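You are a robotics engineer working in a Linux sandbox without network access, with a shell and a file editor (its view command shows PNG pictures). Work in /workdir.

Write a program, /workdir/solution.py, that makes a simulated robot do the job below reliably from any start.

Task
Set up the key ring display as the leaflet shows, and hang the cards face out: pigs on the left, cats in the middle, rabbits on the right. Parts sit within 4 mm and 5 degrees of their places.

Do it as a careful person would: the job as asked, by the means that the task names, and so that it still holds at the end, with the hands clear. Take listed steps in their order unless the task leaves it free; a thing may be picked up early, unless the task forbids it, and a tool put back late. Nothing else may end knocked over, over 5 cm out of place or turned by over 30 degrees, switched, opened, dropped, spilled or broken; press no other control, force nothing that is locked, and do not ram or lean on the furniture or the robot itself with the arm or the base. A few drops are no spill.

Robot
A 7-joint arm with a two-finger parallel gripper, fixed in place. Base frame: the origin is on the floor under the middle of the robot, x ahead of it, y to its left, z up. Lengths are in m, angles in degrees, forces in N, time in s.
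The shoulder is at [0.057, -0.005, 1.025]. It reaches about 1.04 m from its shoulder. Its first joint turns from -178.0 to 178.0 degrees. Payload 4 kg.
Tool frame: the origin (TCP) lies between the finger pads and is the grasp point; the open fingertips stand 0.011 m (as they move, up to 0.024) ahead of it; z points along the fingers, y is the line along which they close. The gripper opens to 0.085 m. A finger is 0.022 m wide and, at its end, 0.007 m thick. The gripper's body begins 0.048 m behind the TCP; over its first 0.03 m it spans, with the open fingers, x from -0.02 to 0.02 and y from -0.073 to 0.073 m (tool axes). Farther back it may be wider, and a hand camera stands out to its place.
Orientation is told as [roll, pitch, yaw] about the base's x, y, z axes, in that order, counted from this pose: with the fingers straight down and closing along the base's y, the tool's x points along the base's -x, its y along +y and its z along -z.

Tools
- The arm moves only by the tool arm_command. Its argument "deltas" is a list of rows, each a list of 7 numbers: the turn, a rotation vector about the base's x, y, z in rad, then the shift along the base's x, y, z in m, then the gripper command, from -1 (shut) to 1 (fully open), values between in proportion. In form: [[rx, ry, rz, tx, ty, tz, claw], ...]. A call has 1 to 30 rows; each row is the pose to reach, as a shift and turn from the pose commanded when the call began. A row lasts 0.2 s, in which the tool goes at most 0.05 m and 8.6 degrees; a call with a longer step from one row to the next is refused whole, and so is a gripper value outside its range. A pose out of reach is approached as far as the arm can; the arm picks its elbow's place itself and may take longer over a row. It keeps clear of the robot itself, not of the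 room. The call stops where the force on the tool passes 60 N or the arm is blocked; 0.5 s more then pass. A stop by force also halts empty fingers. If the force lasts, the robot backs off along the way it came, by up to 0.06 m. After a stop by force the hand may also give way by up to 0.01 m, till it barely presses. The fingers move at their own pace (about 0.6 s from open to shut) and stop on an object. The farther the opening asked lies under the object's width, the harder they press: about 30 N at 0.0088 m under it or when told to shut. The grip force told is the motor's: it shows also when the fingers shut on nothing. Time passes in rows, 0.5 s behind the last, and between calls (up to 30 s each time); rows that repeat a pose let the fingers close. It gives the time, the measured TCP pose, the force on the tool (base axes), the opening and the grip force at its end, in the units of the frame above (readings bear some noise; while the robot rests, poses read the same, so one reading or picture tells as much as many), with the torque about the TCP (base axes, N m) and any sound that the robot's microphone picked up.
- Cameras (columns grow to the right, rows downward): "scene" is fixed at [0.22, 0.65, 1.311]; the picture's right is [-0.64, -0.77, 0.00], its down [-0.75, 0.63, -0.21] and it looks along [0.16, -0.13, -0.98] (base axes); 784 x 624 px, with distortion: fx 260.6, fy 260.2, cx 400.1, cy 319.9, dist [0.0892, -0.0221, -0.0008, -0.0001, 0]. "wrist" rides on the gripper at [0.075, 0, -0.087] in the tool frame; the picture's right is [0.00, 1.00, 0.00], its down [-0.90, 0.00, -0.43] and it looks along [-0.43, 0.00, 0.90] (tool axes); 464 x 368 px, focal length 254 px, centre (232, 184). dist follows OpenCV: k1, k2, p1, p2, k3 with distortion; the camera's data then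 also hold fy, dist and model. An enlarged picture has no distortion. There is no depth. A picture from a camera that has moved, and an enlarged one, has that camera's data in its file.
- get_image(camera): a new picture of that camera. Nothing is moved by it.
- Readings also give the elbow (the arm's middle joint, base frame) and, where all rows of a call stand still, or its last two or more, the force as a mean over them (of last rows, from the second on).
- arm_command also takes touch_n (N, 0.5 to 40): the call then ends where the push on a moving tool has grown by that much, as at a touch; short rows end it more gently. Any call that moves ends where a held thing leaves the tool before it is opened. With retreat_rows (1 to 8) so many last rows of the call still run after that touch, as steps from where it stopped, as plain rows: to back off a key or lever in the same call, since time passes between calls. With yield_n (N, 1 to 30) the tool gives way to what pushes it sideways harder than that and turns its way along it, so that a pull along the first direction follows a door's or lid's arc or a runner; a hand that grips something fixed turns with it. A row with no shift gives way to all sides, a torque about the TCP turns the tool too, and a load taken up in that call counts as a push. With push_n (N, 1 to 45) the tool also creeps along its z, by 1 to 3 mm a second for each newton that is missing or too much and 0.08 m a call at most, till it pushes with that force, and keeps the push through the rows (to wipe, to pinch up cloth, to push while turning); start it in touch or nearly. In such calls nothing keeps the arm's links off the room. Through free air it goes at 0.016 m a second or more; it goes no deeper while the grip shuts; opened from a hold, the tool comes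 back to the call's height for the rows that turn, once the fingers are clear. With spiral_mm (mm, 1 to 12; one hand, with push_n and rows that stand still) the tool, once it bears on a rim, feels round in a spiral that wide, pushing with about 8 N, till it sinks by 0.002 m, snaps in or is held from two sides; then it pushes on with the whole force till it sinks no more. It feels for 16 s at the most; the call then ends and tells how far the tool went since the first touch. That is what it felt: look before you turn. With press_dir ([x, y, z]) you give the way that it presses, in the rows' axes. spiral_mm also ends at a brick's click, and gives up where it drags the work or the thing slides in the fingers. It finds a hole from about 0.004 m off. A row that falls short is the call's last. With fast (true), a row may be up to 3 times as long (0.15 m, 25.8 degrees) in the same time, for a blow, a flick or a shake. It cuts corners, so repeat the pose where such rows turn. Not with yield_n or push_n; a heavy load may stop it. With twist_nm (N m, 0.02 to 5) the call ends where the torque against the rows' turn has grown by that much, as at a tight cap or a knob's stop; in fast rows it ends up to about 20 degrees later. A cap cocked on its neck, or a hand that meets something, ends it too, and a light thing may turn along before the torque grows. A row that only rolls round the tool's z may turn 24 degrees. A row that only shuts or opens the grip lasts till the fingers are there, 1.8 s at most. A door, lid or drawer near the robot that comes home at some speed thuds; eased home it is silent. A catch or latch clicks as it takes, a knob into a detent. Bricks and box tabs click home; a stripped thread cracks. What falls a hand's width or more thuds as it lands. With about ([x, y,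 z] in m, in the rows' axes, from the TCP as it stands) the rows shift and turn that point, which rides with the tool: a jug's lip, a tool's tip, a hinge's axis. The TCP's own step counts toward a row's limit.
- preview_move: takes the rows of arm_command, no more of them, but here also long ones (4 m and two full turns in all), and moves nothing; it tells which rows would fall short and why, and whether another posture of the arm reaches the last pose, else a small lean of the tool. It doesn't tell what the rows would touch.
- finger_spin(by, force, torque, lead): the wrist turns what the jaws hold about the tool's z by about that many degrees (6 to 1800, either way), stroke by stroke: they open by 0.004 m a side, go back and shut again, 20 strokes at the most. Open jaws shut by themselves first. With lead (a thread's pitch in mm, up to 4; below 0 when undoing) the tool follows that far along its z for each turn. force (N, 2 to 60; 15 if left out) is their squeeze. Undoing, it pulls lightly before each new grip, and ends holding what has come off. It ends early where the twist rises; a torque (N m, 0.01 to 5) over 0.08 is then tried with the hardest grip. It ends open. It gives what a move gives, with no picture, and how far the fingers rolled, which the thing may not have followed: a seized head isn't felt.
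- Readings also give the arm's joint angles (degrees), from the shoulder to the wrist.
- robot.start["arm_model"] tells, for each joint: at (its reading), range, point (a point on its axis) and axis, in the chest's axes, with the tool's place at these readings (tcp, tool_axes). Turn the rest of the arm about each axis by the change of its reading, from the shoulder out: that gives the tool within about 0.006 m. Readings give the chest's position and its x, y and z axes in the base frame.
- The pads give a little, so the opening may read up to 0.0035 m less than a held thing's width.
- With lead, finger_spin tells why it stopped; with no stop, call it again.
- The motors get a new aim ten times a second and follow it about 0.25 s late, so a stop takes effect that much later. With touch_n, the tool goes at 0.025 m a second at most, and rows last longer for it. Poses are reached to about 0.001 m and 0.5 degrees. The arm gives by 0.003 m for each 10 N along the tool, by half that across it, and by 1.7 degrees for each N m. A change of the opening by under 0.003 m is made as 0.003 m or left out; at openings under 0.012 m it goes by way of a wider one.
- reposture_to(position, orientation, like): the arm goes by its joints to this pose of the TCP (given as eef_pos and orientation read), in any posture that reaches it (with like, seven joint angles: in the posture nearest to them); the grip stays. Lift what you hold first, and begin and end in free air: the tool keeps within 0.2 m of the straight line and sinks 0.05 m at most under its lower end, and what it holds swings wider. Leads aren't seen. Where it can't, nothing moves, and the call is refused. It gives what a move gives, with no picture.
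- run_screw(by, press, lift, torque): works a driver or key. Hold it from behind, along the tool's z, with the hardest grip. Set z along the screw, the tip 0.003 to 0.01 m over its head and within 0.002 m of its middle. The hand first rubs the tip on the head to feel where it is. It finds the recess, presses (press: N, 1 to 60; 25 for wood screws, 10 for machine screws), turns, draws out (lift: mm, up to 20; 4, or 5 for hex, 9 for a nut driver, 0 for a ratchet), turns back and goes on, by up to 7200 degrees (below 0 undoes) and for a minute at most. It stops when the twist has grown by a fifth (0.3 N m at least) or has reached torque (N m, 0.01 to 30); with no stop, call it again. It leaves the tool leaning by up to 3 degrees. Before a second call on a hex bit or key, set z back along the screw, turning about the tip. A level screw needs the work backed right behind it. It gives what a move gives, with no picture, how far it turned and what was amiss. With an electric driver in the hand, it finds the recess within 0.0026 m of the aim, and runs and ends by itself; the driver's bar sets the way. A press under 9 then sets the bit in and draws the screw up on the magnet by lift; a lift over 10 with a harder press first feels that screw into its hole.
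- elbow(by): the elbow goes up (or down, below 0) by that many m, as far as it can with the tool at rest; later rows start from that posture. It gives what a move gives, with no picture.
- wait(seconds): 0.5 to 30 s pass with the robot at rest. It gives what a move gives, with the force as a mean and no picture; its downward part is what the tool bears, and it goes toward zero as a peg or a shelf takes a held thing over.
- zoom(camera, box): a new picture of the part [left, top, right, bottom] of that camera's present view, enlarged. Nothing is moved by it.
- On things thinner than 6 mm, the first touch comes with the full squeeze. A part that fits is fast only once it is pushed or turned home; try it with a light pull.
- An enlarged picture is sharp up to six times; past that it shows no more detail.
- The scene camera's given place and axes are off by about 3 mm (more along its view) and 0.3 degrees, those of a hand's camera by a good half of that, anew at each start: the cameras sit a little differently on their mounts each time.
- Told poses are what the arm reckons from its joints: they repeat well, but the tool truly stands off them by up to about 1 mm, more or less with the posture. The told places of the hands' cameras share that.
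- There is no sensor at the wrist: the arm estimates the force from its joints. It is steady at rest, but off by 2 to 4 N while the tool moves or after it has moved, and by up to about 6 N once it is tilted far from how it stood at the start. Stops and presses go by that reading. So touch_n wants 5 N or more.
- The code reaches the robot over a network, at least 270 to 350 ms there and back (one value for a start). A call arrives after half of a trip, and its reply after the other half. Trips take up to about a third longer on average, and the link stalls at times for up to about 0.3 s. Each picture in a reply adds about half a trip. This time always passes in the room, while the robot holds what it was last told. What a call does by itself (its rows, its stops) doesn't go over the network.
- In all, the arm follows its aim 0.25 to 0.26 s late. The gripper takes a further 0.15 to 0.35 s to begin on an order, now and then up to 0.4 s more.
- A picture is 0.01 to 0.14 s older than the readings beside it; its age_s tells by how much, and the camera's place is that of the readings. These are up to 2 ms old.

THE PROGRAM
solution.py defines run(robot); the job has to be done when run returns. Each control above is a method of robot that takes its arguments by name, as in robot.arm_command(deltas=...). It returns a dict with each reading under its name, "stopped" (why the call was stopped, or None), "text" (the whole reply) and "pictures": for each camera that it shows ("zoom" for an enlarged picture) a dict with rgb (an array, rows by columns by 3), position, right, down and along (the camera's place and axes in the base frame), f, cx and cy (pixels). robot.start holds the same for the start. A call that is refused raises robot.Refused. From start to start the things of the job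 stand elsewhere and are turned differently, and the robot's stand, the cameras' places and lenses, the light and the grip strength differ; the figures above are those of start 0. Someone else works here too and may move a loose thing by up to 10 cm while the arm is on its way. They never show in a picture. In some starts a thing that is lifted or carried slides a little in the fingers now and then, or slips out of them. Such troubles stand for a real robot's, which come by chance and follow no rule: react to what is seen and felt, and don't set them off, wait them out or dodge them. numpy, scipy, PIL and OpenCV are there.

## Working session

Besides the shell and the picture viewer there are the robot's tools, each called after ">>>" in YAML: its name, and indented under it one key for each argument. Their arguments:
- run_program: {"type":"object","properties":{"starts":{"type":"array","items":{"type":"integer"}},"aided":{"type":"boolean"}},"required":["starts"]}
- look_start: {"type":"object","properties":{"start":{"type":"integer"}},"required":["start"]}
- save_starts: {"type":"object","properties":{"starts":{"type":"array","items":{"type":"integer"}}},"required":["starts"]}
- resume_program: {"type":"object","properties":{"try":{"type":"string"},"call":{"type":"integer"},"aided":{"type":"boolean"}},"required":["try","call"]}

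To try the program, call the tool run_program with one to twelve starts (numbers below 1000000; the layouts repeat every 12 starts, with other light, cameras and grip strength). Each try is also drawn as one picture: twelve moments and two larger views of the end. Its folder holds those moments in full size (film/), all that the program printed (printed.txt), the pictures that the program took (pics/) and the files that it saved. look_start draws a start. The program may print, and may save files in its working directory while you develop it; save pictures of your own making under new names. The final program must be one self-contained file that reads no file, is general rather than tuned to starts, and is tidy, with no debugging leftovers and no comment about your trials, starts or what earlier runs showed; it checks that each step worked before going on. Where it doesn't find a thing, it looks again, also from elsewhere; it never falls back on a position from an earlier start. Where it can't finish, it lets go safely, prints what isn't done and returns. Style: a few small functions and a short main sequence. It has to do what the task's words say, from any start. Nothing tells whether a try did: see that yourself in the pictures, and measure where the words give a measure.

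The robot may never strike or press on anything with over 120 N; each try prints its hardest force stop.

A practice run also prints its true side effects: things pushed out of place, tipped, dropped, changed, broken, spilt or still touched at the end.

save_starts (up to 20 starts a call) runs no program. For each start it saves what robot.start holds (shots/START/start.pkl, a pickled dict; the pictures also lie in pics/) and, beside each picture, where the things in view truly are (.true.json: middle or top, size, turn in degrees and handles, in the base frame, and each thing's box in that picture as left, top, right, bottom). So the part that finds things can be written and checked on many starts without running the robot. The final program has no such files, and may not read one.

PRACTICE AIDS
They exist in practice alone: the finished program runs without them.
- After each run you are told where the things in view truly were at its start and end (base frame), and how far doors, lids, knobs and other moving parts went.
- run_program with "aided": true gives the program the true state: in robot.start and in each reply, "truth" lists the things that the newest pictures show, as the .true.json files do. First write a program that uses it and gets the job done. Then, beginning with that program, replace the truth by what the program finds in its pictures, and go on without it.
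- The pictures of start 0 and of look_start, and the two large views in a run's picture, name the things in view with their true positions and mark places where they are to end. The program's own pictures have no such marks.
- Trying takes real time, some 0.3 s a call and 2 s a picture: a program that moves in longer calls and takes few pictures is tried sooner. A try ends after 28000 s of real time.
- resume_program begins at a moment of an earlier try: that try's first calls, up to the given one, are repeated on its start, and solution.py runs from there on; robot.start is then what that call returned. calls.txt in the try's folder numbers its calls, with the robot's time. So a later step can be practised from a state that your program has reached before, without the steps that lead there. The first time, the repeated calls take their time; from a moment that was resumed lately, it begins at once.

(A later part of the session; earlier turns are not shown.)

```bash
cd /workdir && cat src/c_motion.py src/g_bench.py
```

```text
# ---------------------------------------------------------------- moving the arm

FLIP = np.diag([-1.0, 1, -1])
BERTH = 25 * MM


def between(first, last, degrees=3):
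    """Postures along the straight way in joint space."""
    return np.linspace(first, last, int(np.abs(last - first).max() / degrees) + 2)


def swings_wide(first, last):
    """Whether the tool strays too far from the straight line for one reposture."""
    way = origin(links(between(first, last))[2])
    aside = norm(way - np.linspace(way[0], way[-1], len(way)), axis=1).max()
    return aside > 0.12 or way[:, 2].min() < min(way[0, 2], way[-1, 2]) - 0.03


def straying(points, ends, rein, brink):
    """The ways to these points from where a carried thing should be: within rein of the line between two ends, and
    not much nearer to the bench's front edge than they are, or than the brink (a frame whose y points away from it)."""
    line = ends[1] - ends[0]
    off = points - ends[0] - np.clip((points - ends[0]) @ line / (line @ line + 1e-9), 0, 1)[:, None] * line
    over = (np.append(ends, [origin(brink)], 0) @ brink[:3, 1]).min() - max(rein - 0.06, 0) / 4 - points @ brink[:3, 1]
    return unit(off) * np.clip(norm(off, axis=1, keepdims=True) - rein, 0, 0.15) - np.clip(over, 0, 0.15)[:, None] * brink[:3, 1]


def reined(joints, *bounds):
    """Postures like these in which the TCP does not stray."""
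    for _ in range(4):
        points = origin(links(joints[:, None] + np.eye(8, 7, -1))[2])
        joints = joints - (straying(points[:, 0], *bounds)[:, None] @ np.linalg.pinv(points[:, 1:] - points[:, :1], 0.02))[:, 0]
    return joints


class Arm:
    """The robot with its last readings, the opening asked of its fingers, and what it holds at which pose in the tool."""

    def __init__(self, robot):
        self.robot, self.asked, self.gripped, self.held, self.hold, self.brink = robot, OPEN, 0, None, EYE, EYE
        self.note(robot.start)

    def take(self, thing):
        self.held, self.hold = thing, inv(self.tool) @ thing.pose

    def boxes(self):
        """The hand and what it holds, in the tool frame."""
        return np.concatenate([hand_boxes(self.width), self.hold @ self.held.kind.shape.boxes if self.held else NO_BOXES])

    def screens(self):
        """What of the hand and its load hides things from its camera, in the tool frame."""
        return np.concatenate([hand_screens(self.width), self.hold @ self.held.kind.shape.screens if self.held else NO_BOXES])

    def locate(self, tool):
        self.tool = tool
        if self.held:
            self.held.pose = tool @ self.hold

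    def note(self, reply):
        rotation = Rotation.from_euler("xyz", reply["orientation"], degrees=True).as_matrix()
        self.locate(pose(rotation @ FLIP, reply["eef_pos"]))
        self.joints, self.width, self.reply = np.array(reply["joint angles"]), reply["width"], reply
        if self.held and self.width < self.gripped - 3.5 * MM:
            self.held.lost, self.held = True, None
            raise Slipped("a thing slipped out of the fingers")
        return reply["stopped"]

    def rows(self, steps, openings=None, **options):
        openings = np.full(len(steps), self.asked) if openings is None else openings
        self.asked, claws = openings[-1], np.clip(2 * np.array(openings) / OPEN - 1, -1, 1)
        return self.note(self.robot.arm_command(deltas=np.column_stack([steps, claws]).tolist(), **options))

    def fingers(self, opening):
        self.rows(np.zeros((4, 6)), [opening] * 4)

    def follow(self, poses, **options):
        """Go through these poses, one a row. Gives the reason if the move was stopped."""
        last = self.tool
        for first in range(0, len(poses), 30):
            part = poses[first:first + 30]
            stopped, last = self.rows(step_between(last, part), **options), part[-1]
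            if stopped:
                return stopped

    def line(self, goal, pace=0.025, **options):
        return self.follow(straight(self.tool, goal, pace), **options)

    def go(self, goal, pace=0.025):
        """Go straight through free air, and make sure of having arrived."""
        for _ in range(2):
            if self.line(goal, pace):
                raise Trouble("the arm met something")
            distance, angle = apart(self.tool, goal)
            if distance < 1.5 * MM and angle < 1:
                return
        if distance > 3 * MM or angle > 2:
            raise Trouble("the arm fell short of a pose")

    def feel(self, goal, way, pace, force=6):
        """Come to the goal along a direction, unless something is in the way: a touch that is felt twice in the
        same spot. Gives whether the way was free."""
        left = np.inf
        for _ in range(5):
            before, left = left, (origin(goal) - origin(self.tool)) @ way
            if before - left < MM or before < np.inf and left < 3 * MM:
                break
            if not self.follow(straight(shift(-left * way) @ goal, goal, pace), touch_n=force):
                return True
            pace = min(pace, 2 * MM)
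        return False

    def bodies(self, joints):
        return np.concatenate([links(joints)[2][:, None] @ self.boxes(), arm_boxes(joints)], 1)

    def stops(self, goal, obstacles, rein):
        """Free postures round the way to a goal, those with the least detour first."""
        ends = np.array([self.joints, goal])
        stops = ends[0] + np.clip(rng.uniform(-0.3, 1.3, (300, 1)), 0, 1) * (goal - ends[0])
        stops += rng.normal(size=(300, 7)) * rng.uniform(3, 35, (300, 1)) * [0.5, 0.7, 0.5, 0.7, 0.7, 0.7, 0.7]
        stops = reined(stops, origin(links(ends)[2]), 0.6 * rein, self.brink)
        stops = stops[(np.abs(stops) < JOINT_LIMITS).all(1) & (stops[:, 3] > 10)]
        stops = stops[clearance(self.bodies(stops), obstacles) > BERTH]
        detour = sum(norm(stops - end, axis=1) + 400 * apart(links(stops)[2], links(end)[2])[0] for end in ends)
        return stops[np.argsort(detour)]

    def route(self, goal, obstacles, rein):
        """Postures from here to the goal with free straight ways between them, or None. The ways keep a berth from
        each obstacle as wide as their ends do, keep the TCP from straying, and shun the posture
        with both shoulder and wrist stretched straight."""
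        ends = np.array([self.joints, goal])
        bodies, bent = self.bodies(ends), min(np.hypot(ends[:, 1], ends[:, 5]).min(), 25) - 3
        grace, line = [BERTH - clearance(bodies, [obstacle], BERTH).min() for obstacle in obstacles], origin(links(ends)[2])

        def free(joints):
            return (np.hypot(joints[:, 1], joints[:, 5]).min() > bent
                    and np.abs(straying(origin(links(joints[::2])[2]), line, rein, self.brink)).max() < MM
                    and clearance(self.bodies(joints), obstacles, BERTH, grace).min() > BERTH - 3 * MM)

        def joined(ways, stop):
            """The first of these ways, or one that ends near the stop, led on to the stop; None if none is free."""
            near = sorted(ways[1:], key=lambda way: norm(way[-1] - stop) + 15 * len(way))
            return next((way + [stop] for way in ways[:1] + near[:2] if free(between(way[-1], stop))), None)

        leaving, arriving = [[self.joints]], [[goal]]
        if clearance(bodies[1:], obstacles)[0] < 5 * MM:
            return None
        if joined(leaving, goal):
            return [goal]
        for _ in range(3):
            for stop in self.stops(goal, obstacles, rein)[::2]:
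                out, back = joined(leaving, stop), joined(arriving, stop)
                if out and back:
                    return out[1:] + back[-2::-1]
                leaving, arriving = leaving + [out] * bool(out), arriving + [back] * bool(back)

    def reposture(self, joints, splits=3):
        """Go by the joints, in halves where the way is too curved for one go."""
        if not (splits and swings_wide(self.joints, joints)):
            tool = links(joints)[2]
            with warnings.catch_warnings():
                warnings.simplefilter("ignore")
                angles = Rotation.from_matrix(tool[:3, :3] @ FLIP).as_euler("xyz", degrees=True)
            try:
                if self.note(self.robot.reposture_to(position=origin(tool).tolist(), orientation=angles.tolist(),
                                                     like=joints.tolist())):
                    raise Trouble("the arm met something on its way")
                return True
            except self.robot.Refused:
                splits = min(splits, 2)
        return splits and self.reposture((self.joints + joints) / 2, splits - 1) and self.reposture(joints, splits - 1)

    def clear_of(self, tool, obstacles):
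        """A pose with room all round, as near to this one as a straight way out leads."""
        ways = unit(np.array([Z, -tool[:3, 2], Z - tool[:3, 2], *(rng.normal(size=(30, 3)) + Z - tool[:3, 2])]))
        lengths = np.arange(13) * 0.01
        tools = (shift(ways[:, None] * lengths[:, None]) @ tool).reshape(-1, 1, 4, 4)
        room = clearance(tools @ self.boxes(), obstacles, 1.5 * BERTH).reshape(len(ways), -1)
        if room[0, 0] > BERTH:
            return tool
        worth = room - 0.1 * lengths - 0.004 * np.minimum(efforts(tools)[1].min(1), 99).reshape(room.shape)
        worth[np.minimum.accumulate(room, 1) < room[0, 0] - MM] = -np.inf
        return tool if worth.max() < worth[0, 0] + 3 * MM else tools[worth.argmax(), 0]

    def leave(self, obstacles):
        if (outside := self.clear_of(self.tool, obstacles)) is not self.tool:
            self.line(outside, 0.012)

    def reach(self, goal, obstacles, then=(), like=None):
        """Go round the obstacles to a pose, in a posture from which straight moves reach the poses in then, and
        like the one given. What the hand holds is carried near the straight line. Gives whether there is a way."""
        self.leave(obstacles)
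        reins = [(0.09, 2), (0.18, 2), (0.3, 3)] * bool(self.held) + [(2.0, 5)]
        for entry, (rein, count) in itertools.product((self.clear_of(goal, obstacles), goal), reins):
            (joints,), (cost,) = efforts(np.array([[entry, goal, *then]]), obstacles)
            cost += swing(joints, self.joints if like is None else like)
            for best in np.argsort(cost)[:min(count, np.isfinite(cost).sum())]:
                stops = self.route(reaching(entry, joints[best]), np.concatenate([obstacles, STAND]), rein)
                if stops and all(self.reposture(stop) for stop in stops):
                    if entry is not goal:
                        self.go(goal, 0.012)
                    return True
        return False

    def travel(self, goal, obstacles, then=(), like=None):
        if not self.reach(goal, obstacles, then, like):
            raise Trouble("the arm found no way")


# ---------------------------------------------------------------- finding things on the bench

WORK_AREA = box(1120, (-215, 380), 2000)
FLUSH, LEANING = 0.7, 12
PEG_RIMS = MM * np.array([[((0, y, 19 * s), (0, y, 32 * s)) for y in (-2, 0, 2)] for s in (-1, 1)]
                         + [[((0, 2 * s, z), (0, 7 * s, z)) for z in (-17, 0, 17)] for s in (-1, 1)])


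def lowest(shape, poses):
    """The height of the lowest corner at each pose."""
    return apply(poses[..., None, :, :] @ shape.boxes, CORNERS)[..., 2].min((-1, -2))


def within(region, points):
    return (np.abs(apply(inv(region), points)) < 1).all(-1)


def all_boxes(things, part="boxes"):
    return np.concatenate([NO_BOXES] + [getattr(thing, part) for thing in things])


def best_few(poses, scores, count):
    """The best poses that differ from each other."""
    poses, kept = poses[np.argsort(-scores)], []
    while len(poses) and len(kept) < count:
        kept.append(poses[0])
        distance, angle = apart(poses, poses[0])
        poses = poses[(distance > 0.015) | (angle > 25)]
    return np.array(kept)


def patches(view, colour, least, join, wanted, count=800):
    """Rays through the patches of a colour, most of them near a patch's middle; gaps of join pixels are closed."""
    mask = cv2.morphologyEx(np.uint8(view.map(colour, 2) > least), cv2.MORPH_CLOSE, np.ones((join, join)))
    _, labels, stats, middles = cv2.connectedComponentsWithStats(mask)
    rows, columns = np.nonzero(labels)
    pixels, labels = np.stack([columns, rows], 1), labels[rows, columns]
    chance = wanted(view.rays(pixels)) / np.sqrt(stats[labels, cv2.CC_STAT_AREA])
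    if not chance.any():
        return np.zeros((0, 3))
    drawn = rng.choice(len(pixels), count, p=chance / chance.sum())
    middles = middles[labels[drawn]]
    return view.rays(middles + (pixels[drawn] - middles) * rng.uniform(0, 1, (count, 1)) ** 2)


def tilts(kind):
    """The degrees of tilt with which a kind of thing is looked for, in turn."""
    return [LEANING] * 2 if kind in CARDS else [FLUSH, FLUSH if kind in (LEAFLET, PLINTH, *PACKING) else LEANING]


def account_for(thing, views):
    """Take what a thing hides in these views as out of sight, and its colour as explained; on a holder or the plinth,
    that colour may still be a part's that lies there."""
    own = thing.kind.colour
    for view in views:
        view.screen(thing.screens, afresh=False)
        for colour in {own, "white" if thing.kind in CARDS else FROM_ABOVE.get(own, own)}:
            view.spend(colour, thing.boxes, 0.08 if thing.kind in (PLINTH, *PACKING) else -0.2)


def standing_out(poses, views):
    """For pegs at these poses: how much darker they are than what lies past their ends and sides, at the least.
    The shadow at the foot of a block looks like a peg in all but this."""
    total, count = np.zeros((2, len(poses), len(PEG_RIMS)))
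    for view in views:
        _, index, seen = view.project(poses @ turn(Z, heading(origin(inv(poses) @ view.camera))), PEG_RIMS.reshape(-1, 3))
        light, seen = view.features[2].take(index).reshape(-1, 4, 3, 2), seen.reshape(-1, 4, 3, 2).all(3)
        total += (np.minimum(light[..., 1] - light[..., 0], 0.5) * seen).sum(2)
        count += seen.sum(2)
    return (total / (count + 0.5)).min(1)


class Bench:
    """What is known of the bench: the frame of the kit's board, the things on and around it, the part that each
    finished step has placed, and the tool poses at which something has failed."""

    def __init__(self, frame):
        self.frame, self.things, self.placed, self.failures = frame, [], {}, []

    def all(self, kind):
        return [thing for thing in self.things if thing.kind is kind]

    def one(self, kind):
        if not self.all(kind):
            raise Trouble(f"the {kind.shape.name} is not to be seen")
        return self.all(kind)[0]

    def boxes(self, *without, part="boxes"):
        return all_boxes([thing for thing in self.things if thing not in without], part)

    def loose(self, kinds):
        return [thing for thing in self.things if thing.kind in kinds and thing not in self.placed.values()]

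    def ground(self):
        return self.frame @ [BOARD, TABLE]

    def obstacles(self, *without):
        return np.concatenate([self.ground(), self.frame @ WALLS, self.boxes(*without)])

    def reframe(self):
        """Set the frame of the board by its holders, if they stand as packed."""
        seen, packed = origin(np.array([self.one(kind).pose for kind in PACKING])), origin(np.array(list(PACKING.values())))
        twist = turn(Z, heading(seen[1:].mean(0) - seen[0]) - heading(packed[1:].mean(0) - packed[0]))
        frame = shift(seen.mean(0)) @ twist @ shift(-packed.mean(0))
        if norm(apply(frame, packed) - seen, axis=1).max() < 6 * MM:
            self.frame = frame

    def display(self):
        """The broad parts of the display so far, and all of them as one thing."""
        broad = {step: part for step, part in self.placed.items() if step.kind in (PLINTH, POST, PANEL, HEADER)}
        shape = joined(*[(step.kind.shape, step.pose) for step in broad])
        return broad.values(), Thing(Kind(shape, "red wood", 1, [EYE], least=(0.45, 0, 0)), level(self.one(PLINTH).pose))

    def stand(self, T):
        """Take the display to stand at this pose, with all its parts in their places."""
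        for step, part in self.placed.items():
            part.pose = T @ step.rest

    def homes(self, kind):
        """The poses in which a kind of part is packed."""
        if kind in LAID_OUT:
            return self.frame @ np.reshape(LAID_OUT[kind], (-1, 4, 4))
        holder, poses, _ = SLOTS[kind]
        return self.one(holder).pose @ poses @ (at(y=-3.3) @ turn(X, 6) if kind in CARDS else EYE)

    def floor(self):
        """The boxes that things can lie on."""
        return np.concatenate([self.ground(), all_boxes([thing for thing in self.things if thing.kind in (PLINTH, *PACKING)])])

    def holds(self, points):
        """Which points are on the part of the bench where things may lie."""
        behind = [within(thing.pose @ box(440, (0, 400), 1000), points) for thing in self.all(LEAFLET)]
        return within(self.frame @ WORK_AREA, points) & ~np.any(behind, 0)

    def floor_points(self):
        """A grid of points just over all on which things may lie."""
        eye = origin(self.frame) + 20 * Z
        ways = origin(self.frame @ products(at(x=np.arange(-550, 551, 22)), at(y=np.arange(-180, 331, 22)))) - eye
        points = eye + ways * entering(eye, ways, self.floor())[:, None] + 5 * MM * Z
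        return points[self.holds(points)]

    def bears(self, thing):
        """Whether a thing rests on something, and is not sunk into the bench."""
        over, beside = (clearance(thing.boxes[None], boxes)[0] for boxes in (self.ground(), self.boxes(thing)))
        return over > -6.5 * MM and min(over, beside) < 6.5 * MM

    def credit(self, thing, views):
        """By how much the views, each by itself, bear a thing out better than they must. One that cuts into others
        needs more."""
        cuts = clearance(thing.boxes[None], self.boxes(thing))[0] < -6 * MM
        shares = [best_fit(thing.kind, thing.pose, [view], leeway(1, 1, 1, 1), searching=False)[1][0] for view in views]
        return np.mean(shares) - (0.75 if cuts else 0.58) - (not self.bears(thing))

    def guesses(self, kind, view, tilt):
        """Poses in which a thing would lie, give or take some degrees of tilt, where the view shows its colour."""
        def reach(rays, height):
            return view.eye + rays * ((height - view.eye[2]) / rays[:, 2])[:, None]

        colour = FROM_ABOVE.get(kind.colour, kind.colour)
        rays = np.concatenate([patches(view, colour, *rule, lambda rays: self.holds(reach(rays, self.frame[2, 3])))
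                               for rule in ((0.1, 7), (0.05, 55))])
        tilts = turn(X, rng.standard_t(3, len(rays)) * tilt) @ turn(Y, rng.standard_t(3, len(rays)) * tilt / 2)
        poses = turn(Z, rng.uniform(0, 360, len(rays))) @ tilts @ rng.choice(kind.lies, len(rays))
        heights = view.eye[2] + rays[:, 2] * np.minimum(entering(view.eye, rays, self.floor()), 2)
        lifts = -lowest(kind.shape, poses)
        tops = lifts * (kind in (POST, PANEL))
        poses[:, :3, 3] = reach(rays, heights + lifts + tops) - tops[:, None] * Z
        return poses

    def search(self, kind, views, tilt=FLUSH, hints=NO_BOXES):
        """Look all over the views for one more thing of a kind."""
        poses = self.homes(kind) if kind is LEAFLET else np.concatenate([self.guesses(kind, view, tilt) for view in views])
        if not len(poses):
            return None

        def bonus(poses):
            return 3 * len(views) * standing_out(poses, views) if kind is PEG else 0

        poses = np.concatenate([hints, best_few(poses, match(kind.shape, poses, views, 4 * MM) + bonus(poses), 10)])
        poses, scores = climb(kind.shape, poses, views, leeway(tilt, 10, 10, 4 + tilt / 4))
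        poses = best_few(poses, scores + bonus(poses), max(8 // len(kind.alike), 1) if tilt > FLUSH else 1)
        found = fit(kind, products(poses, kind.alike), views, leeway(tilt / 2, 3, 3, 2))
        if found is None or not within(self.frame @ box(1400, 1000, (-40, 250)), origin(found)):
            return None
        return None if kind is PEG and standing_out(found[None], views)[0] < 0.08 else settled(kind, found)

    def missing(self):
        return [kind for kind in KINDS if len(self.all(kind)) < kind.count]

    def add(self, thing, views):
        self.things.append(thing)
        account_for(thing, views)

    def seek(self, views, kinds=KINDS):
        """Add the missing things that the views show, flush on what bears them or else leaning. Gives those things."""
        count = len(self.things)
        for kind in kinds:
            for tilt in tilts(kind) * kind.count:
                if kind in self.missing() and (found := self.search(kind, views, tilt)) is not None:
                    self.add(Thing(kind, found, kind in MARKS), views)
        return self.things[count:]

    def find(self, kind, starts, views, spread):
        """Add a thing of this kind at each of the starts where the views show one."""
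        for start in starts[np.argsort(-match(kind.shape, starts, views, 2 * MM))]:
            if len(self.all(kind)) < kind.count and agreement(kind, start, views)[1] > 0.5 * kind.least[1]:
                found = fit(kind, [start] * 2, views, spread)
                if found is not None:
                    self.add(Thing(kind, settled(kind, found), kind is HEADER), views)
```

```bash
cd /workdir && cat dev/lib.py dev/build.py && cat tmp/s5.py tmp/np.py tmp/np2.py; cat dev/hooks.py
```

```text
import sys,glob,json,pickle,time
sys.path.insert(0,'/workdir/dev')
for f in sorted(glob.glob('/workdir/src/*.py')): exec(compile(open(f).read(),f,'exec'))
np.set_printoptions(linewidth=200,suppress=True,precision=2)
def fileview(f,white=np.float32([-0.02,-0.01,4.9]),corr=EYE):
    j=json.load(open(f[:-4]+'.json')); return picview(dict(j,rgb=cv2.imread(f)[...,::-1]),white,corr)
def picview(j,white=np.float32([-0.02,-0.01,4.9]),corr=EYE):
    C=facing(j['along'],j['right'],j['position'])@corr
    v=View(j['rgb'],C,j['f'],np.array([j['cx'],j['cy']])-0.5,white); v.raw=j['rgb']; return v
def draw(v,items,k=1,screens=NO_BOXES):
    im=cv2.resize(np.ascontiguousarray(np.uint8(getattr(v,'raw',v.rgb))[...,::-1]),None,fx=k,fy=k,interpolation=cv2.INTER_CUBIC)
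    for s,T in items:
        m=apply(T,s.edges[:,0]); e=s.edges[:,1]@T[:3,:3].T; e=unit(e)*np.minimum(norm(e,axis=1),0.008)[:,None]
        ok=showing(s,apply(inv(T),v.eye[None]))[0]&~hidden(v.eye,m,np.concatenate([screens,T@s.screens]))
        for a,b in zip((v.pixels(m-e/4)[ok]+0.5)*k-0.5,(v.pixels(m+e/4)[ok]+0.5)*k-0.5):
            if abs(a).max()<5000: cv2.line(im,tuple(np.int32(a*16)),tuple(np.int32(b*16)),(255,0,0) if 'blue' not in s.name else (0,0,255),1,cv2.LINE_AA,4)
    return im
def rect(v,T,xr,yr,n=460):
    """plane z=0 of T, mm ranges, with ticks"""
    s=max(xr[1]-xr[0],yr[1]-yr[0])/n
    x,y=np.meshgrid(xr[0]+s*np.arange(n),yr[1]-s*np.arange(n))
    p=v.pixels(apply(T,np.stack([x,y,0*x],-1).reshape(-1,3)*MM)).reshape(n,n,2)
    im=cv2.remap(np.ascontiguousarray(v.raw[...,::-1]),np.float32(p),None,cv2.INTER_CUBIC)
    g=[t for t in (2,5,10,20,50) if t/s>=36][0]
    for t in np.arange(-400,400,g):
        u=int(round((t-xr[0])/s)); w=int(round((yr[1]-t)/s))
        if 0<=u<n: im[::3,u]=(255,0,0); cv2.putText(im,str(t),(u+1,10),0,0.35,(255,255,0),1)
        if 0<=w<n: im[w,::3]=(255,0,0); cv2.putText(im,str(t),(1,w-1),0,0.35,(255,255,0),1)
    return im
def mont(I,cols,out='/workdir/tmp/a.png'):
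    h=max(i.shape[0] for i in I); w=max(i.shape[1] for i in I)
    I=[cv2.copyMakeBorder(i,0,h-i.shape[0]+2,0,w-i.shape[1]+2,0) for i in I]
    while len(I)%cols: I.append(np.zeros_like(I[0]))
    cv2.imwrite(out,np.vstack([np.hstack(I[i:i+cols]) for i in range(0,len(I),cols)]))
from data import load,stitch
def toolof(r): return pose(Rotation.from_euler("xyz", r["orientation"], degrees=True).as_matrix()@FLIP,r['eef_pos'])
def pads_(width,a=1.5,b=6.6,c=3.3):
    s=Shape('pads',1.5); w=width/2/MM; tip=fingertip(width)/MM-c
    for g in (-1,1):
        s.line([(11,g*(w+a),tip-32),(11,g*(w+a),tip-2)],X).line([(11,g*w,tip),(11,g*(w+b-0.5),tip)],X,weight=3).line([(11,g*(w+b),tip-2),(11,g*(w+b),tip-32)],X)
        s.face(np.array([11,g*(w+4),tip-16])*MM,Y*2*MM,Z*15*MM,'grey')
    return s
def calib(o,**k):
    tl=[t for ts,r in o['survey'] for t in ts[::2]]; white=np.float32(np.median(np.concatenate([tones(t['rgb'])[::4,::4].reshape(-1,3) for t in tl]),0)+WHITE_FROM_BENCH)
    ts,r=o['fing'][0]; T=toolof(r); V=[picview(t,white) for t in ts]; s=pads_(r['width'],**k); sp=leeway(0.01,0.01,3,3)
    P=climb(s,np.array([T]*3),V,sp); P=P[0][P[1].argmax()]; P=refine(s,P,T,V,sp)
    return white,shift(-origin(inv(T)@P)@LENS[:3,:3])
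LOGS=[]
LENS = facing([-0.43, 0, 0.903], Y, [0.075, 0, -0.087])
def FITLOG(kind,start,best,views,shares,ok,axes): LOGS.append((kind and kind.shape.name,shares,ok))
NAMED={q.shape.name:q for q in [LEAFLET,PLINTH,HEADER,*CARDS,FINIAL,PANEL,POST,PEG,*PACKING]}
def benchof(k):
    th,F=pickle.load(open(f'/workdir/tmp/bench{k}.pkl','rb')); B=Bench(F); B.things=[Thing(NAMED[n],P) for n,P in th]; return B
def LOG(*a): LOGS.append(a)
def stitched(tiles,white,corr):
    im=np.float32(tiles[0]['rgb']); W=np.zeros((608,928,3),np.float32); N=np.zeros((608,928,1),np.float32)
    ramp=np.minimum(np.minimum(np.arange(368)+1,368-np.arange(368)),120)[:,None,None]
    for t in tiles:
        u=int(round(464-t['cx'])); v=int(round(368-t['cy'])); W[v:v+368,u:u+464]+=t['rgb']*ramp; N[v:v+368,u:u+464]+=ramp
    return picview(dict(tiles[0],rgb=W/N),white,corr)
def survey_views(o):
    white,corr=calib(o); V=[]
    for tiles,r in o['survey']:
        v=stitched(tiles,white,corr); v.screen(toolof(r)@hand_boxes(0.085)[:7]); V.append(v)
    return V
def plan_view(B,extra=[]):
    im=np.full((230,400,3),255,np.uint8)
    def px(p): q=apply(inv(B.frame),p)[:,:2]/MM; return np.int32(np.stack([q[:,0]*0.38+200,140-q[:,1]*0.38],1))
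    col={'pink':(180,120,255),'yellow':(0,200,255),'blue':(255,120,0),'green':(0,160,0),'white':(0,0,0),'red wood':(40,70,160)}
    for b,c in [(B.frame@BOARD,(200,200,200))]+[(b,col.get(t.kind.colour,(120,170,190))) for t in B.things for b in t.boxes]+extra:
        cv2.polylines(im,[cv2.convexHull(px(apply(b,CORNERS)))],True,c,1)
    P=B.one(PLINTH).pose; cv2.line(im,*px(apply(P,np.array([[-.08,-.052,0],[.08,-.052,0]]))).tolist(),(0,0,255),2)
    return im
class FakeArm(Arm):
    def __init__(self): pass
def state(run,call):
    st=pickle.load(open(glob.glob(f'/workdir/runs/{run}*/state/{call}.pkl')[0],'rb')); arm=FakeArm()
    e=Lookout.__new__(Lookout); e.arm,e.surveys=arm,1; e.camera=HandCamera.__new__(HandCamera); vars(e.camera).update(st['cam'],arm=arm)
    e.bench=b=Bench(st['frame']); b.things=[Thing(NAMED[n],*P) for n,*P in st['things']]; b.placed={STEPS[s]:b.things[t] for s,t in st['placed'].items()}
    arm.asked,arm.hold,arm.held=st['asked'],st['hold'],None if st['held'] is None else b.things[st['held']]
    arm.joints,arm.tool,arm.width=st['joints'],st['tool'],st['armwidth']; arm.brink=b.frame@at(y=-110); h=Handler(e); h.width=st['width']; return h
def fitdata(run,n):
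    name,start,best,axes,vs=pickle.load(open(sorted(glob.glob(f'/workdir/runs/{run}*/fits/{n}.pkl'))[0],'rb')); V=[]
    for png,C,f,c,w,scr in vs:
        v=View(cv2.imdecode(png,1),C,f,c,w); v.raw=cv2.imdecode(png,1); v.screen(scr); v.scr=scr; V.append(v)
    return NAMED[name],start,best,axes,V
def bf(B,T): L=inv(B.frame)@T; return '%s x%s z%s'%((origin(L)/MM).round(1),L[:3,0],L[:3,2])
def same_cam(v,ref,xr,yr):
    """v resampled into ref's intrinsics (same camera pose assumed), cropped"""
    x,y=np.meshgrid(np.arange(*xr),np.arange(*yr)); p=(np.stack([x,y],-1)-ref.centre)/ref.f*v.f+v.centre
    return cv2.remap(np.ascontiguousarray(v.raw[...,::-1]),np.float32(p),None,cv2.INTER_CUBIC)
def toolat(run,call):
    import re
    for l in open(glob.glob(f'/workdir/runs/{run}*/moves.txt')[0]):
        if l.split()[0]==str(call):
            a=[np.array(x.split(),float) for x in re.findall(r'\[([^\]]*)\]',l.split(' q ')[0])]
            return toolof(dict(eef_pos=a[-2]*MM,orientation=a[-1]))
def wides(run,h,first,last):
    """the wide views taken between these calls"""
    import os
    d=sorted(glob.glob(f'/workdir/runs/{run}*'))[0]; zs=[int(l.split()[0]) for l in open(d+'/calls.txt') if 'zoom' in l]
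    fs=sorted(glob.glob(d+'/pics/*zoom.json'),key=lambda f:int(os.path.basename(f).split('_')[0])); F=dict(zip(zs[-len(fs):],fs)); V=[]
    for c in F:
        if first<=c<=last and c-1 not in F and all(c+k in F for k in range(4)):
            P=[dict(json.load(open(F[c+k])),rgb=cv2.imread(F[c+k][:-5]+'.png')[...,::-1]) for k in range(4)]
            if len({p['f'] for p in P})==1:
                it=iter(P); h.camera.zoom=lambda *a: next(it); p=h.camera.wide_picture(); v=h.camera.view(p,h.arm.screens()); v.raw=np.uint8(p['rgb']); V.append(v)
    return V
"""python dev/build.py [final] [key=value ..]   from=RUNDIR:CALL resumes"""
import sys,glob,re
src=''.join(open(f).read() for f in sorted(glob.glob('/workdir/src/*.py')))
if 'final' in sys.argv: src=re.sub(r'\n *FITLOG\(.*','',src)
else:
    cfg={a.split('=')[0]:a.split('=')[1] for a in sys.argv[1:]}; cfg={k:int(v) if v.lstrip('-').isdigit() else v for k,v in cfg.items()}
    if 'from' in cfg:
        r,c=cfg.pop('from').split(':'); cfg.update(state=glob.glob(f'/workdir/runs/{r}*/state/{c}.pkl')[0]); cfg.setdefault('call',int(c)); cfg.setdefault('skip',1)
    src+='\nCFG = %r\n'%cfg+open('/workdir/dev/hooks.py').read()
    if 'exp' in cfg: src+=open(f'/workdir/dev/{cfg["exp"]}.py').read()
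compile(src,'solution.py','exec'); open('/workdir/solution.py','w').write(src)
exec(open('/workdir/dev/lib.py').read())
import os
for s in sys.argv[2:]:
    run=f'{sys.argv[1]}_start{s}'; c=min(int(f[:-4]) for f in os.listdir(f'/workdir/runs/{run}/state'))
    h=state(run,c); B=h.bench; V=wides(run,h,0,c)[:3]; old=B.things; B.things=[]; B.placed={}
    h.eyes.gather=lambda V: B.seek(V)
    t0=time.time(); LOGS.clear(); h.eyes.take_stock(V); t1=time.time()-t0
    off=[min(norm(origin(t.pose)-origin(u.pose)) for u in old if u.kind is t.kind)/MM if any(u.kind is t.kind for u in old) else -1 for t in B.things]
    print(s,len(old),len(B.things),'%.0fs'%t1,[(t.kind.shape.name,round(o)) for t,o in zip(B.things,off) if abs(o)>3 or o<0],'peg',np.array([l[1][:2] for l in LOGS if l[0]=='peg']).min(0))
    PEG.count=7; POST.count=3; print('   phantoms',[(t.kind.shape.name,bf(B,t.pose)) for t in B.seek(V,[PEG,POST])]); PEG.count=6; POST.count=2
exec(open('/workdir/dev/lib.py').read())
for run,call,step in (('068_start44',463,11),('068_start42',890,18),('068_start37',911,17)):
    h=state(run,call); B=h.bench; thing=h.arm.held; G=GRIPS[thing.kind]
    grip=Grip(inv(h.arm.hold),h.width,0)
    k=np.argmin([apart(g.pose,grip.pose)[0]*1000+apart(g.pose,grip.pose)[1]+1e3*(g.width!=grip.width) for g in G]); print(run,apart(G[k].pose,grip.pose), step_between(G[k].pose,grip.pose)*[57,57,57,1e3,1e3,1e3])
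    R=rests(B,thing); goal=located(B,STEPS[step]); fur=stages(B,h.camera,thing,[goal],R)[0]
    for p,f in zip([goal]+R,fur):
        c=options(B,h.camera,thing,p,[grip,G[k]],True).best()[0]
        tools=p.pose@np.array([grip.pose,G[k].pose])
        print('  ',bf(B,p.pose),c,round(f,2),[clearance((t@hand_boxes(grip.width+w))[None],B.ground())[0].round(4) for t in tools for w in (0,PLAY)], tools[:,2,2])
exec(open('/workdir/dev/lib.py').read())
h=state('068_start37',918); B=h.bench; thing=[t for t in B.loose([CARDS[0]])][0]; G=GRIPS[thing.kind]; print(bf(B,thing.pose), len(B.failures))
R=rests(B,thing); goal=located(B,STEPS[17]); fur,onward,post=stages(B,h.camera,thing,[goal],R)
act=options(B,h.camera,thing,place_of(B,thing),G,False).best()[0]
nom=options(B,h.camera,thing,R[1],G,True).best()[0]; print(bf(B,R[1].pose),fur)
for k in np.argsort(nom+onward)[:60]:
    if onward[k]<6.3: 
        g=G[k]; print(k,g.width,(origin(g.pose@shift(Z*fingertip(g.width)))/MM).round(),g.pose[:3,2],g.pose[:3,0],'act %.2f nom %.2f onward %.2f'%(act[k],nom[k],onward[k]),[clearance((T@g.pose@hand_boxes(g.width+w))[None],B.ground())[0].round(4) for T in (thing.pose,R[1].pose) for w in (0,PLAY)])
print(clearance(thing.boxes[None],B.ground()))

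# ======== dev hooks
import re, os, pickle, time, traceback, sys
np.set_printoptions(linewidth=250, suppress=True, precision=2)
NAMED = {q.shape.name: q for q in KINDS}
class DEV: calls = 0; t0 = time.time(); depth = 0; nfit = 0; hands = None; log = None; troubles = 0; t = 0
CH = np.random.default_rng(int(re.sub(r'\D', '', os.path.basename(os.getcwd())) or 0)); PLAN = {k: CH.integers(n) for k, n in dict(post=4, anel=3, ader=2, nial=2, peg=5, card=6).items()}
class Halt(BaseException): pass
def LOG(*a): print('%d %.0fs ' % (DEV.calls, time.time() - DEV.t0) + re.sub(r'\.(?=[ \]])', '', re.sub(r'(?<=[ \[]) +| +(?=\])', '', ' '.join(map(str, a)))).replace('-0 ', '0 ').replace('-0]', '0]'), file=DEV.log, flush=True)
def bf(T):
    L = inv(DEV.hands.bench.frame) @ T if DEV.hands else T
    return '%s x%s z%s' % ((origin(L) / MM).round().astype(int), L[:3, 0].round(1), L[:3, 2].round(1))
def overlay(v, s, T):
    im = np.ascontiguousarray(np.uint8(np.clip(v.rgb, 0, 255))[..., ::-1])
    m = apply(T, s.edges[:, 0]); e = s.edges[:, 1] @ T[:3, :3].T; e = unit(e) * np.minimum(norm(e, axis=1), 0.006)[:, None]
    ok = showing(s, apply(inv(T), v.eye[None]))[0] & v.sees(s, T, s.edges[:, 0])
    for a, b in zip(v.pixels(m - e / 4)[ok], v.pixels(m + e / 4)[ok]):
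        if abs(a).max() < 5000: cv2.line(im, tuple(np.int32(a * 16)), tuple(np.int32(b * 16)), (255, 0, 0) if 'blue' not in s.name else (0, 0, 255), 1, cv2.LINE_AA, 4)
    return im
WORDS = {'pink card': 'pig', 'yellow card': 'cat', 'blue card': 'rabbit', 'peg': 'wooden peg', 'panel': 'peg panel', 'post': 'post', 'plinth': 'plinth', 'header': 'header', 'finial': 'finial'}
def err(kind, T, axes):
    c = [np.array(t['centre']) for t in getattr(DEV, 'truth', None) or [] if WORDS.get(kind.shape.name, '?') in t['name'] and 'centre' in t]
    mid = origin(T @ (at(z=-3.4) if kind is FINIAL else at(y=-6.3) if kind in CARDS else EYE))
    return 'ERR %s' % ((min((mid - q for q in c), key=norm) @ DEV.hands.bench.frame[:3, :3]) / MM).round(1) if c else ''
def FITLOG(kind, start, best, views, shares, ok, axes):
    if kind is None: return LOG(start)
    if views and views[0].size[0] > 500: return
    DEV.nfit += 1; d = (step_between(start, best).reshape(2, 3) @ axes)
    LOG('fit#%d' % DEV.nfit, kind.shape.name, shares[:2], np.degrees(d[0]).round(1), (d[1] / MM).round(1), err(kind, best, axes))
    if views and views[0].size[0] < 500:
        cv2.imwrite('fits/%d.jpg' % DEV.nfit, np.hstack([overlay(v, kind.shape, best) for v in views]))
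        pickle.dump((kind.shape.name, start, best, axes, [(cv2.imencode('.png', v.raw)[1], v.camera, v.f, v.centre, v.white, v.scr) for v in views]), open('fits/%d.pkl' % DEV.nfit, 'wb'))
_vi, _vs = View.__init__, View.screen
def vi(self, rgb, camera, f, centre, white, hand=NO_BOXES): self.scr = NO_BOXES; self.hand = hand; _vi(self, rgb, camera, f, centre, white, hand); self.raw, self.white = np.uint8(rgb), white
def vs(self, boxes, afresh=True): self.scr = np.concatenate([self.hand, boxes]) if afresh else np.concatenate([self.scr, boxes]); _vs(self, boxes, afresh)
View.__init__, View.screen = vi, vs
class Proxy:
    def __init__(self, robot): self.r, self.start, self.Refused = robot, robot.start, robot.Refused
    def __getattr__(self, name):
        def call(**k):
            arm = DEV.hands and DEV.hands.arm
            if CFG.get('chaos') and arm and arm.held and getattr(DEV, 'fuse', None) is not None and name in ('reposture_to', 'arm_command'):
                DEV.fuse -= 1 if name == 'reposture_to' else 0.3
                if DEV.fuse < 0 or DEV.place:
                    DEV.fuse = None
                    if name == 'reposture_to':
                        with suppress(Trouble): arm.reposture(arm.joints + CH.uniform(0.15, 0.9) * (np.array(k['like']) - arm.joints))
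                    if arm.held:
                        LOG('CHAOS drop', brief(arm.held)); asked = arm.asked; arm.fingers(min(arm.width + 0.012, OPEN)); arm.fingers(asked)
                    raise Slipped('chaos')
            DEV.calls += 1
            try: r = getattr(self.r, name)(**k)
            except self.Refused as e: DEV.calls -= 1; LOG('REFUSED', name, str(e)[:150]); raise
            if r.get('stopped') or ('touch_n' in k and norm(r['force'])>4.5) or 'thud' in r['text']:
                LOG(name, len(k.get('deltas', [])), 'F', np.round(r['force'], 1), 'w%.1f' % (r['width'] / MM), 'STOP ' + str(r['stopped'])[8:44] if r.get('stopped') else '', 'THUD' * ('thud' in r['text']))
            if name not in ('zoom', 'get_image'):
                print(DEV.calls, name[:3], len(k.get('deltas', [])), 'dt%.1f' % (r['t'] - DEV.t), (np.array(k['deltas'][-1][3:6]) / MM).round(1) if 'deltas' in k else '', (np.array(r['eef_pos']) / MM).round(1), np.round(r['orientation'], 1), 'q', np.round(r['joint angles']).astype(int), 'F', np.round(r['force'], 1), 'w%.1f' % (r['width'] / MM), r['stopped'] or '', file=DEV.log2, flush=True)
                if CFG.get('film', 0) and DEV.calls >= CFG['film']: self.r.get_image(camera='wrist')
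            DEV.t = r.get('t', DEV.t); DEV.truth = r.get('truth')
            if DEV.calls >= CFG.get('until', 1e9): raise Halt('until')
            if time.time() - DEV.t0 > CFG.get('limit', 3000): raise Halt('time')
            return r
        return call
def pegs():
    if not getattr(DEV, 'truth', None): return
    T = DEV.hands.arm.robot.r.get_image(camera='scene')['truth']; DEV.calls += 1
    P = [t for t in T if 'plinth' in t['name']][0]; R = turn(Z, P['yaw'])[:3, :3]
    rows = sorted(((t['centre'][2] > 0.9, ((np.array(t['centre']) - P['centre']) @ R / MM).round(1), t.get('tilt')) for t in T if 'wooden peg' in t['name'] and t['centre'][2] > 0.82), key=lambda r: (r[0], r[1][0]))
    LOG('PEGS', *['%s %s' % (r[1][1:], r[2]) for r in rows])
def save(tag):
    h = DEV.hands; b = h.bench; ix = b.things.index
    st = dict(things=[(t.kind.shape.name, t.pose, t.doubtful) for t in b.things], placed={STEPS.index(s): ix(t) for s, t in b.placed.items() if t in b.things}, frame=b.frame,
              cam={k: v for k, v in vars(h.camera).items() if k != 'arm'}, held=ix(h.arm.held) if h.arm.held else None, hold=h.arm.hold, asked=h.arm.asked, width=h.width, tag=tag,
              joints=h.arm.joints, tool=h.arm.tool, armwidth=h.arm.width)
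    pickle.dump(st, open('state/%d.pkl' % DEV.calls, 'wb'))
def restore(st, arm):
    e = Lookout.__new__(Lookout); e.arm, e.surveys = arm, 1; e.camera = HandCamera.__new__(HandCamera); vars(e.camera).update(st['cam'], arm=arm)
    e.bench = b = Bench(st['frame']); b.things = [Thing(NAMED[n], *P) for n, *P in st['things']]; b.placed = {STEPS[s]: b.things[t] for s, t in st['placed'].items()}
    arm.brink = b.frame @ at(y=-110); arm.gripped = arm.width; arm.asked, arm.hold, arm.held = st['asked'], st['hold'], None if st['held'] is None else b.things[st['held']]
    return e
def brief(a):
    if isinstance(a, Thing): return a.kind.shape.name + bf(a.pose)
    if isinstance(a, Place): return ('step%d ' % STEPS.index(a.drawn or a) if (a.drawn or a) in STEPS else 'slot ' if a.mouths else 'rest ') + a.kind.shape.name + (bf(a.pose) if a not in STEPS else '')
    if isinstance(a, Grip): return 'grip%.0f@%s z%s x%s' % (a.width / MM, (origin(a.pose @ shift(Z * fingertip(a.width))) / MM).round().astype(int), a.pose[:3, 2].round(1), a.pose[:3, 0].round(1))
    if isinstance(a, np.ndarray) and a.shape == (3,): return str((a / MM).round(1))
    return ''
def traced(owner, name, saves=False, result=False):
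    f = getattr(owner, name) if owner else globals()[name]
    def g(*a, **k):
        if name == 'carry_out' and STEPS.index(a[1]) > 8: pegs()
        if saves: save(name)
        if name == 'carry_out' and STEPS.index(a[1]) > CFG.get('last', 99): raise Halt('last step')
        if not result: LOG(name, *map(brief, a))
        DEV.depth += 1
        if name in ('insert', 'grasp'): DEV.place = a[1] if name == 'insert' else None
        try: r = f(*a, **k)
        finally: DEV.depth -= 1
        if name == 'grasp' and r and CFG.get('chaos') and a[2].width < 0.08:
            key = a[1].kind.shape.name[-4:]; DEV.fuse = None
            if key in PLAN:
                PLAN[key] -= 1
                if PLAN[key] < 0: DEV.fuse = CH.uniform(0.1, 1.6); PLAN[key] = CH.integers(2, 9) if key in ('card', 'peg') else 99
        if result: LOG(name, a[2] / MM if name == 'insert' else '', '->', r, 'w%.1f g%.0f' % (DEV.hands.arm.width / MM, DEV.hands.arm.reply['gripper_force']) if name == 'grasp' else '')
        return r
    setattr(owner, name, g) if owner else globals().update({name: g})
for n in ('carry_out', 'put', 'pick'): traced(Handler, n, True)
_wd = Handler.withdraw
def wd(self, kind, *first):
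    if self.arm.held and getattr(DEV, 'place', None): LOG('release left %.1f' % (self.short_of(DEV.place) / MM))
    _wd(self, kind, *first)
Handler.withdraw = wd
for n in ('park', 'free', 'reseat', 'set_down', 'shove', 'scoop'): traced(Handler, n)
for n in ('grasp', 'insert'): traced(Handler, n, result=True)
for n in ('inspect', 'read', 'rummage', 'recall'): traced(Lookout, n)
_ex = Lookout.examine
def ex(self, thing):
    was = brief(thing); r = _ex(self, thing); LOG('examine', was, '->', brief(thing) if r else 'GONE', err(thing.kind, thing.pose, None)); return r
Lookout.examine = ex
traced(None, 'set_plinth', True); traced(None, 'drag')
_lo, _hi, _li, _bo, _run = Lookout.look_over, Handler.__init__, Lookout.__init__, back_off, run
def lo(self):
    if CFG.pop('skip', 0): return
    len(self.bench.placed) > 8 and pegs(); LOG('look_over'); _lo(self); save('looked'); LOG('missing', [k.shape.name for k in self.bench.missing()], 'undone', [STEPS.index(s) for s in undone(self.bench)])
def hi(self, *a):
    _hi(self, *a); DEV.hands = self
    if 'state' in CFG: self.width = CFG['st']['width']
def li(self, arm):
    if 'state' in CFG: CFG['st'] = pickle.load(open(CFG['state'], 'rb')); vars(self).update(vars(restore(CFG['st'], arm)))
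    else: _li(self, arm)
def back_off(*a):
    LOG('TROUBLE', repr(sys.exc_info()[1]), [f.name for f in traceback.extract_tb(sys.exc_info()[2]) if f.name != 'g'][1:]); DEV.troubles += 1; save('trouble')
    n = len(DEV.hands.bench.placed); DEV.same = getattr(DEV, 'same', 0) + 1 if n == getattr(DEV, 'n', -1) else 1; DEV.n = n
    if DEV.troubles > CFG.get('troubles', 99) or DEV.same > CFG.get('same', 5): raise Halt('troubles')
    _bo(*a)
Lookout.look_over, Handler.__init__, Lookout.__init__ = lo, hi, li
def run(robot):
    DEV.log, DEV.log2 = open('log.txt', 'w'), open('moves.txt', 'w'); os.makedirs('fits', exist_ok=True); os.makedirs('state', exist_ok=True); DEV.t0 = time.time(); DEV.calls = CFG.get('call', 0)
    import cProfile; prof = cProfile.Profile(time.process_time)
    if CFG.get('prof') and os.getcwd().endswith(str(CFG['prof'])): prof.enable()
    try: _run(Proxy(robot))
    except Halt as e: print('halt', e)
    except Exception: LOG(traceback.format_exc()); print(traceback.format_exc()[-300:])
    prof.disable(); CFG.get('prof') and prof.dump_stats('prof')
    LOG('END t', DEV.t); print('calls', DEV.calls, 'real', round(time.time() - DEV.t0), 'cpu', round(time.process_time()), 'troubles', DEV.troubles)
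```

```bash
cd /workdir && export OMP_NUM_THREADS=1 OPENBLAS_NUM_THREADS=1; time python tmp/s5.py 068 35 36 40 42 2>&1 | tail -20
```

```text
35 24 24 13s [('leaflet', 3)] peg [0.77 0.74]
   phantoms [('peg', '[ 274.3 -214.6   -6.7] x[-0.19 -0.98  0.  ] z[-0.98  0.19  0.04]'), ('post', '[-256.8  -97.    95.1] x[ 0. -1. -0.] z[-0.85 -0.    0.53]')]
36 24 24 13s [] peg [0.76 0.68]
   phantoms []
40 24 24 14s [] peg [0.69 0.65]
   phantoms []
42 24 24 12s [('post', 4), ('leaflet', 5), ('finial', 3)] peg [0.6  0.62]
   phantoms []
real	2m0.482s
user	1m53.179s
sys	0m7.440s
```

```bash
cd /workdir && grep -v "fit#" runs/068_start40/log.txt | cut -c1-190 | sed -n '1,400p' | grep -n -E "TROUBLE|PEGS|reseat|shove|free|THUD|carry_out|look_over|missing" | head -120
```

```text
1:0 0s look_over
10:60 236s missing [] undone [1, 2, 3, 4, 5, 6, 7, 8, 9, 10, 11, 12, 13, 14, 15, 16, 17, 18, 19]
15:73 282s carry_out step1 post
22:108 356s carry_out step2 post
36:161 454s carry_out step3 panel
42:198 539s carry_out step4 panel
49:237 611s carry_out step5 header
65:307 757s carry_out step6 finial
81:367 867s arm_command 12 F [-0.7 1.4 -0.4] w28.8 THUD
83:369 869s TROUBLE Trouble('the finial is not where it was thought to be') ['carry_out', 'bring', 'put', 'check_seat', 'refit', 'track']
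84:369 869s look_over
86:400 1037s missing [] undone [7, 8, 9, 10, 11, 12, 13, 14, 15, 16, 17, 18, 19]
87:400 1037s carry_out step7 finial
94:430 1090s carry_out step8 peg
101:464 1159s PEGS [-7.1 87] 81
102:464 1159s carry_out step9 peg
109:493 1212s PEGS [-7.1 87] 81 [-7.8 87] 81
110:493 1212s carry_out step10 peg
117:522 1257s PEGS [-7.1 87] 81 [-7.8 87] 81 [-8.5 86] 83
118:522 1257s carry_out step11 pink card
125:564 1326s PEGS [-7.1 86] 83 [-7.8 87] 81 [-8.5 86] 83
126:564 1326s carry_out step12 yellow card
133:606 1369s PEGS [-7.1 86] 85 [-7.8 86] 83 [-8.5 86] 83
134:606 1370s carry_out step13 blue card
147:675 1492s PEGS [-8.5 86] 85 [-7.8 86] 85 [-8.5 86] 84
148:675 1492s carry_out step14 peg
155:724 1700s PEGS [-8.5 85] 86 [-8.5 86] 85 [-8.5 86] 84 [-7.1 170] 83
156:724 1700s carry_out step15 peg
163:762 1766s PEGS [-8.5 85] 86 [-8.5 86] 85 [-9.2 86] 85 [-7.1 170] 83 [-8.5 170] 83
164:762 1766s carry_out step16 peg
171:808 1847s reseat step8 peg
172:816 1878s PEGS [-7.8 86] 85 [-9.2 85] 86 [-9.2 86] 85 [-7.1 170] 83 [-7.8 170] 83 [-8.5 171] 82
173:816 1878s carry_out step17 pink card
187:889 2054s PEGS [-8.5 85] 86 [-9.9 85] 87 [-10.6 85] 86 [-7.8 170] 84 [-7.8 170] 83 [-8.5 170] 83
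188:889 2054s carry_out step18 yellow card
201:963 2256s reseat step8 peg
202:973 2281s reseat step9 peg
203:981 2298s reseat step10 peg
204:990 2317s PEGS [-7.1 86] 85 [-12.7 82] 97 [-8.5 86] 84 [-9.2 169] 86 [-8.5 170] 85 [-7.8 170] 83
205:990 2317s carry_out step19 blue card
219:1063 2473s TROUBLE Trouble('a peg is not in its hole') ['firm_pegs', 'looseness', 'gauge']
220:1064 2475s PEGS [-8.5 85] 85 [-8.5 86] 84 [-9.9 169] 87 [-9.2 169] 86 [-8.5 170] 84
221:1064 2475s look_over
225:1150 2659s missing [] undone [6, 12]
226:1150 2659s carry_out step6 finial
227:1150 2659s free step6 finial[-115 60 241] x[1 0 0] z[0 0 1]
228:1150 2659s shove finial[-166 66 10] x[0 -1 0.3] z[-1 0.1 0]
229:1150 2660s TROUBLE Trouble("the finial can't be reached") ['carry_out', 'free']
230:1151 2662s PEGS [-8.5 85] 85 [-8.5 86] 84 [-9.9 169] 87 [-9.2 169] 86 [-8.5 170] 84
231:1151 2662s look_over
233:1212 2778s missing [] undone [6, 12]
234:1212 2778s carry_out step6 finial
235:1212 2778s free step6 finial[-114 60 241] x[1 0 0] z[0 0 1]
236:1212 2778s shove finial[-166 66 10] x[0 -1 0.3] z[-1 0.1 0]
241:1235 2844s free step6 finial[-114 60 241] x[1 0 0] z[0 0 1]
242:1235 2844s shove finial[-168 54 12] x[0 -1 0] z[-1 0 0.1]
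247:1260 2908s free step6 finial[-114 60 241] x[1 0 0] z[0 0 1]
248:1260 2908s shove finial[-167 54 11] x[0 -1 0] z[-1 0 0.1]
252:1273 2966s free step6 finial[-114 60 241] x[1 0 0] z[0 0 1]
253:1273 2966s shove finial[-167 49 9] x[0 -1 0] z[-1 0 0.1]
256:1279 2995s arm_command 16 F [2.4 3.3 4.3] w0.0 THUD
258:1289 3022s free step6 finial[-114 60 241] x[1 0 0] z[0 0 1]
259:1289 3022s shove finial[-166 50 10] x[-0.1 -0.8 -0.5] z[-1 0.1 0.1]
263:1299 3059s free step6 finial[-114 60 241] x[1 0 0] z[0 0 1]
264:1299 3059s shove finial[-163 64 10] x[-0.2 -0.6 -0.8] z[-0.9 0.3 0]
267:1305 3083s arm_command 20 F [1.1 3.1 3.1] w0.0 THUD
269:1310 3097s TROUBLE Trouble("the finial can't be reached") ['carry_out']
270:1311 3099s PEGS [-9.9 85] 86 [-10.6 169] 88
271:1311 3099s look_over
278:1451 3397s missing ['peg'] undone [6, 11, 12, 14, 17, 18]
279:1451 3397s carry_out step6 finial
284:1468 3432s TROUBLE Trouble('the finial could not be taken') ['carry_out', 'bring', 'pick']
285:1470 3436s PEGS [-9.9 85] 86 [-11.3 169] 89
286:1470 3436s look_over
290:1568 3703s missing ['peg'] undone [6, 11, 12, 14, 15, 17, 18]
291:1568 3703s carry_out step6 finial
295:1581 3729s TROUBLE Trouble('the finial could not be taken') ['carry_out', 'bring', 'pick']
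296:1583 3734s PEGS [-9.9 85] 87 [-12 168] 90
297:1583 3734s look_over
300:1659 3905s missing ['peg'] undone [6, 11, 12, 14, 15, 17, 18]
301:1659 3905s carry_out step6 finial
305:1669 3930s TROUBLE Trouble('the finial could not be taken') ['carry_out', 'bring', 'pick']
306:1671 3934s PEGS [-10.6 85] 87 [-12.7 167] 94
307:1671 3934s look_over
310:1752 4144s missing ['peg'] undone [6, 11, 12, 14, 15, 17, 18]
311:1752 4144s carry_out step6 finial
315:1767 4189s TROUBLE Trouble('the finial could not be taken') ['carry_out', 'bring', 'pick']
316:1769 4193s PEGS [-11.3 85] 88 [-13.4 162] 109
317:1769 4193s look_over
321:1862 4429s missing ['peg'] undone [6, 11, 12, 14, 15, 17, 18, 19]
322:1862 4429s carry_out step6 finial
326:1872 4453s TROUBLE Trouble('the finial could not be taken') ['carry_out', 'bring', 'pick']
327:1874 4457s PEGS [-11.3 85] 89 [-14.8 162] 110
328:1874 4457s look_over
335:1974 4692s missing ['peg'] undone [6, 11, 12, 14, 15, 17, 18, 19]
336:1974 4692s carry_out step6 finial
340:1986 4716s TROUBLE Trouble('the finial could not be taken') ['carry_out', 'bring', 'pick']
341:1988 4720s PEGS [-12 84] 90
342:1988 4720s look_over
```

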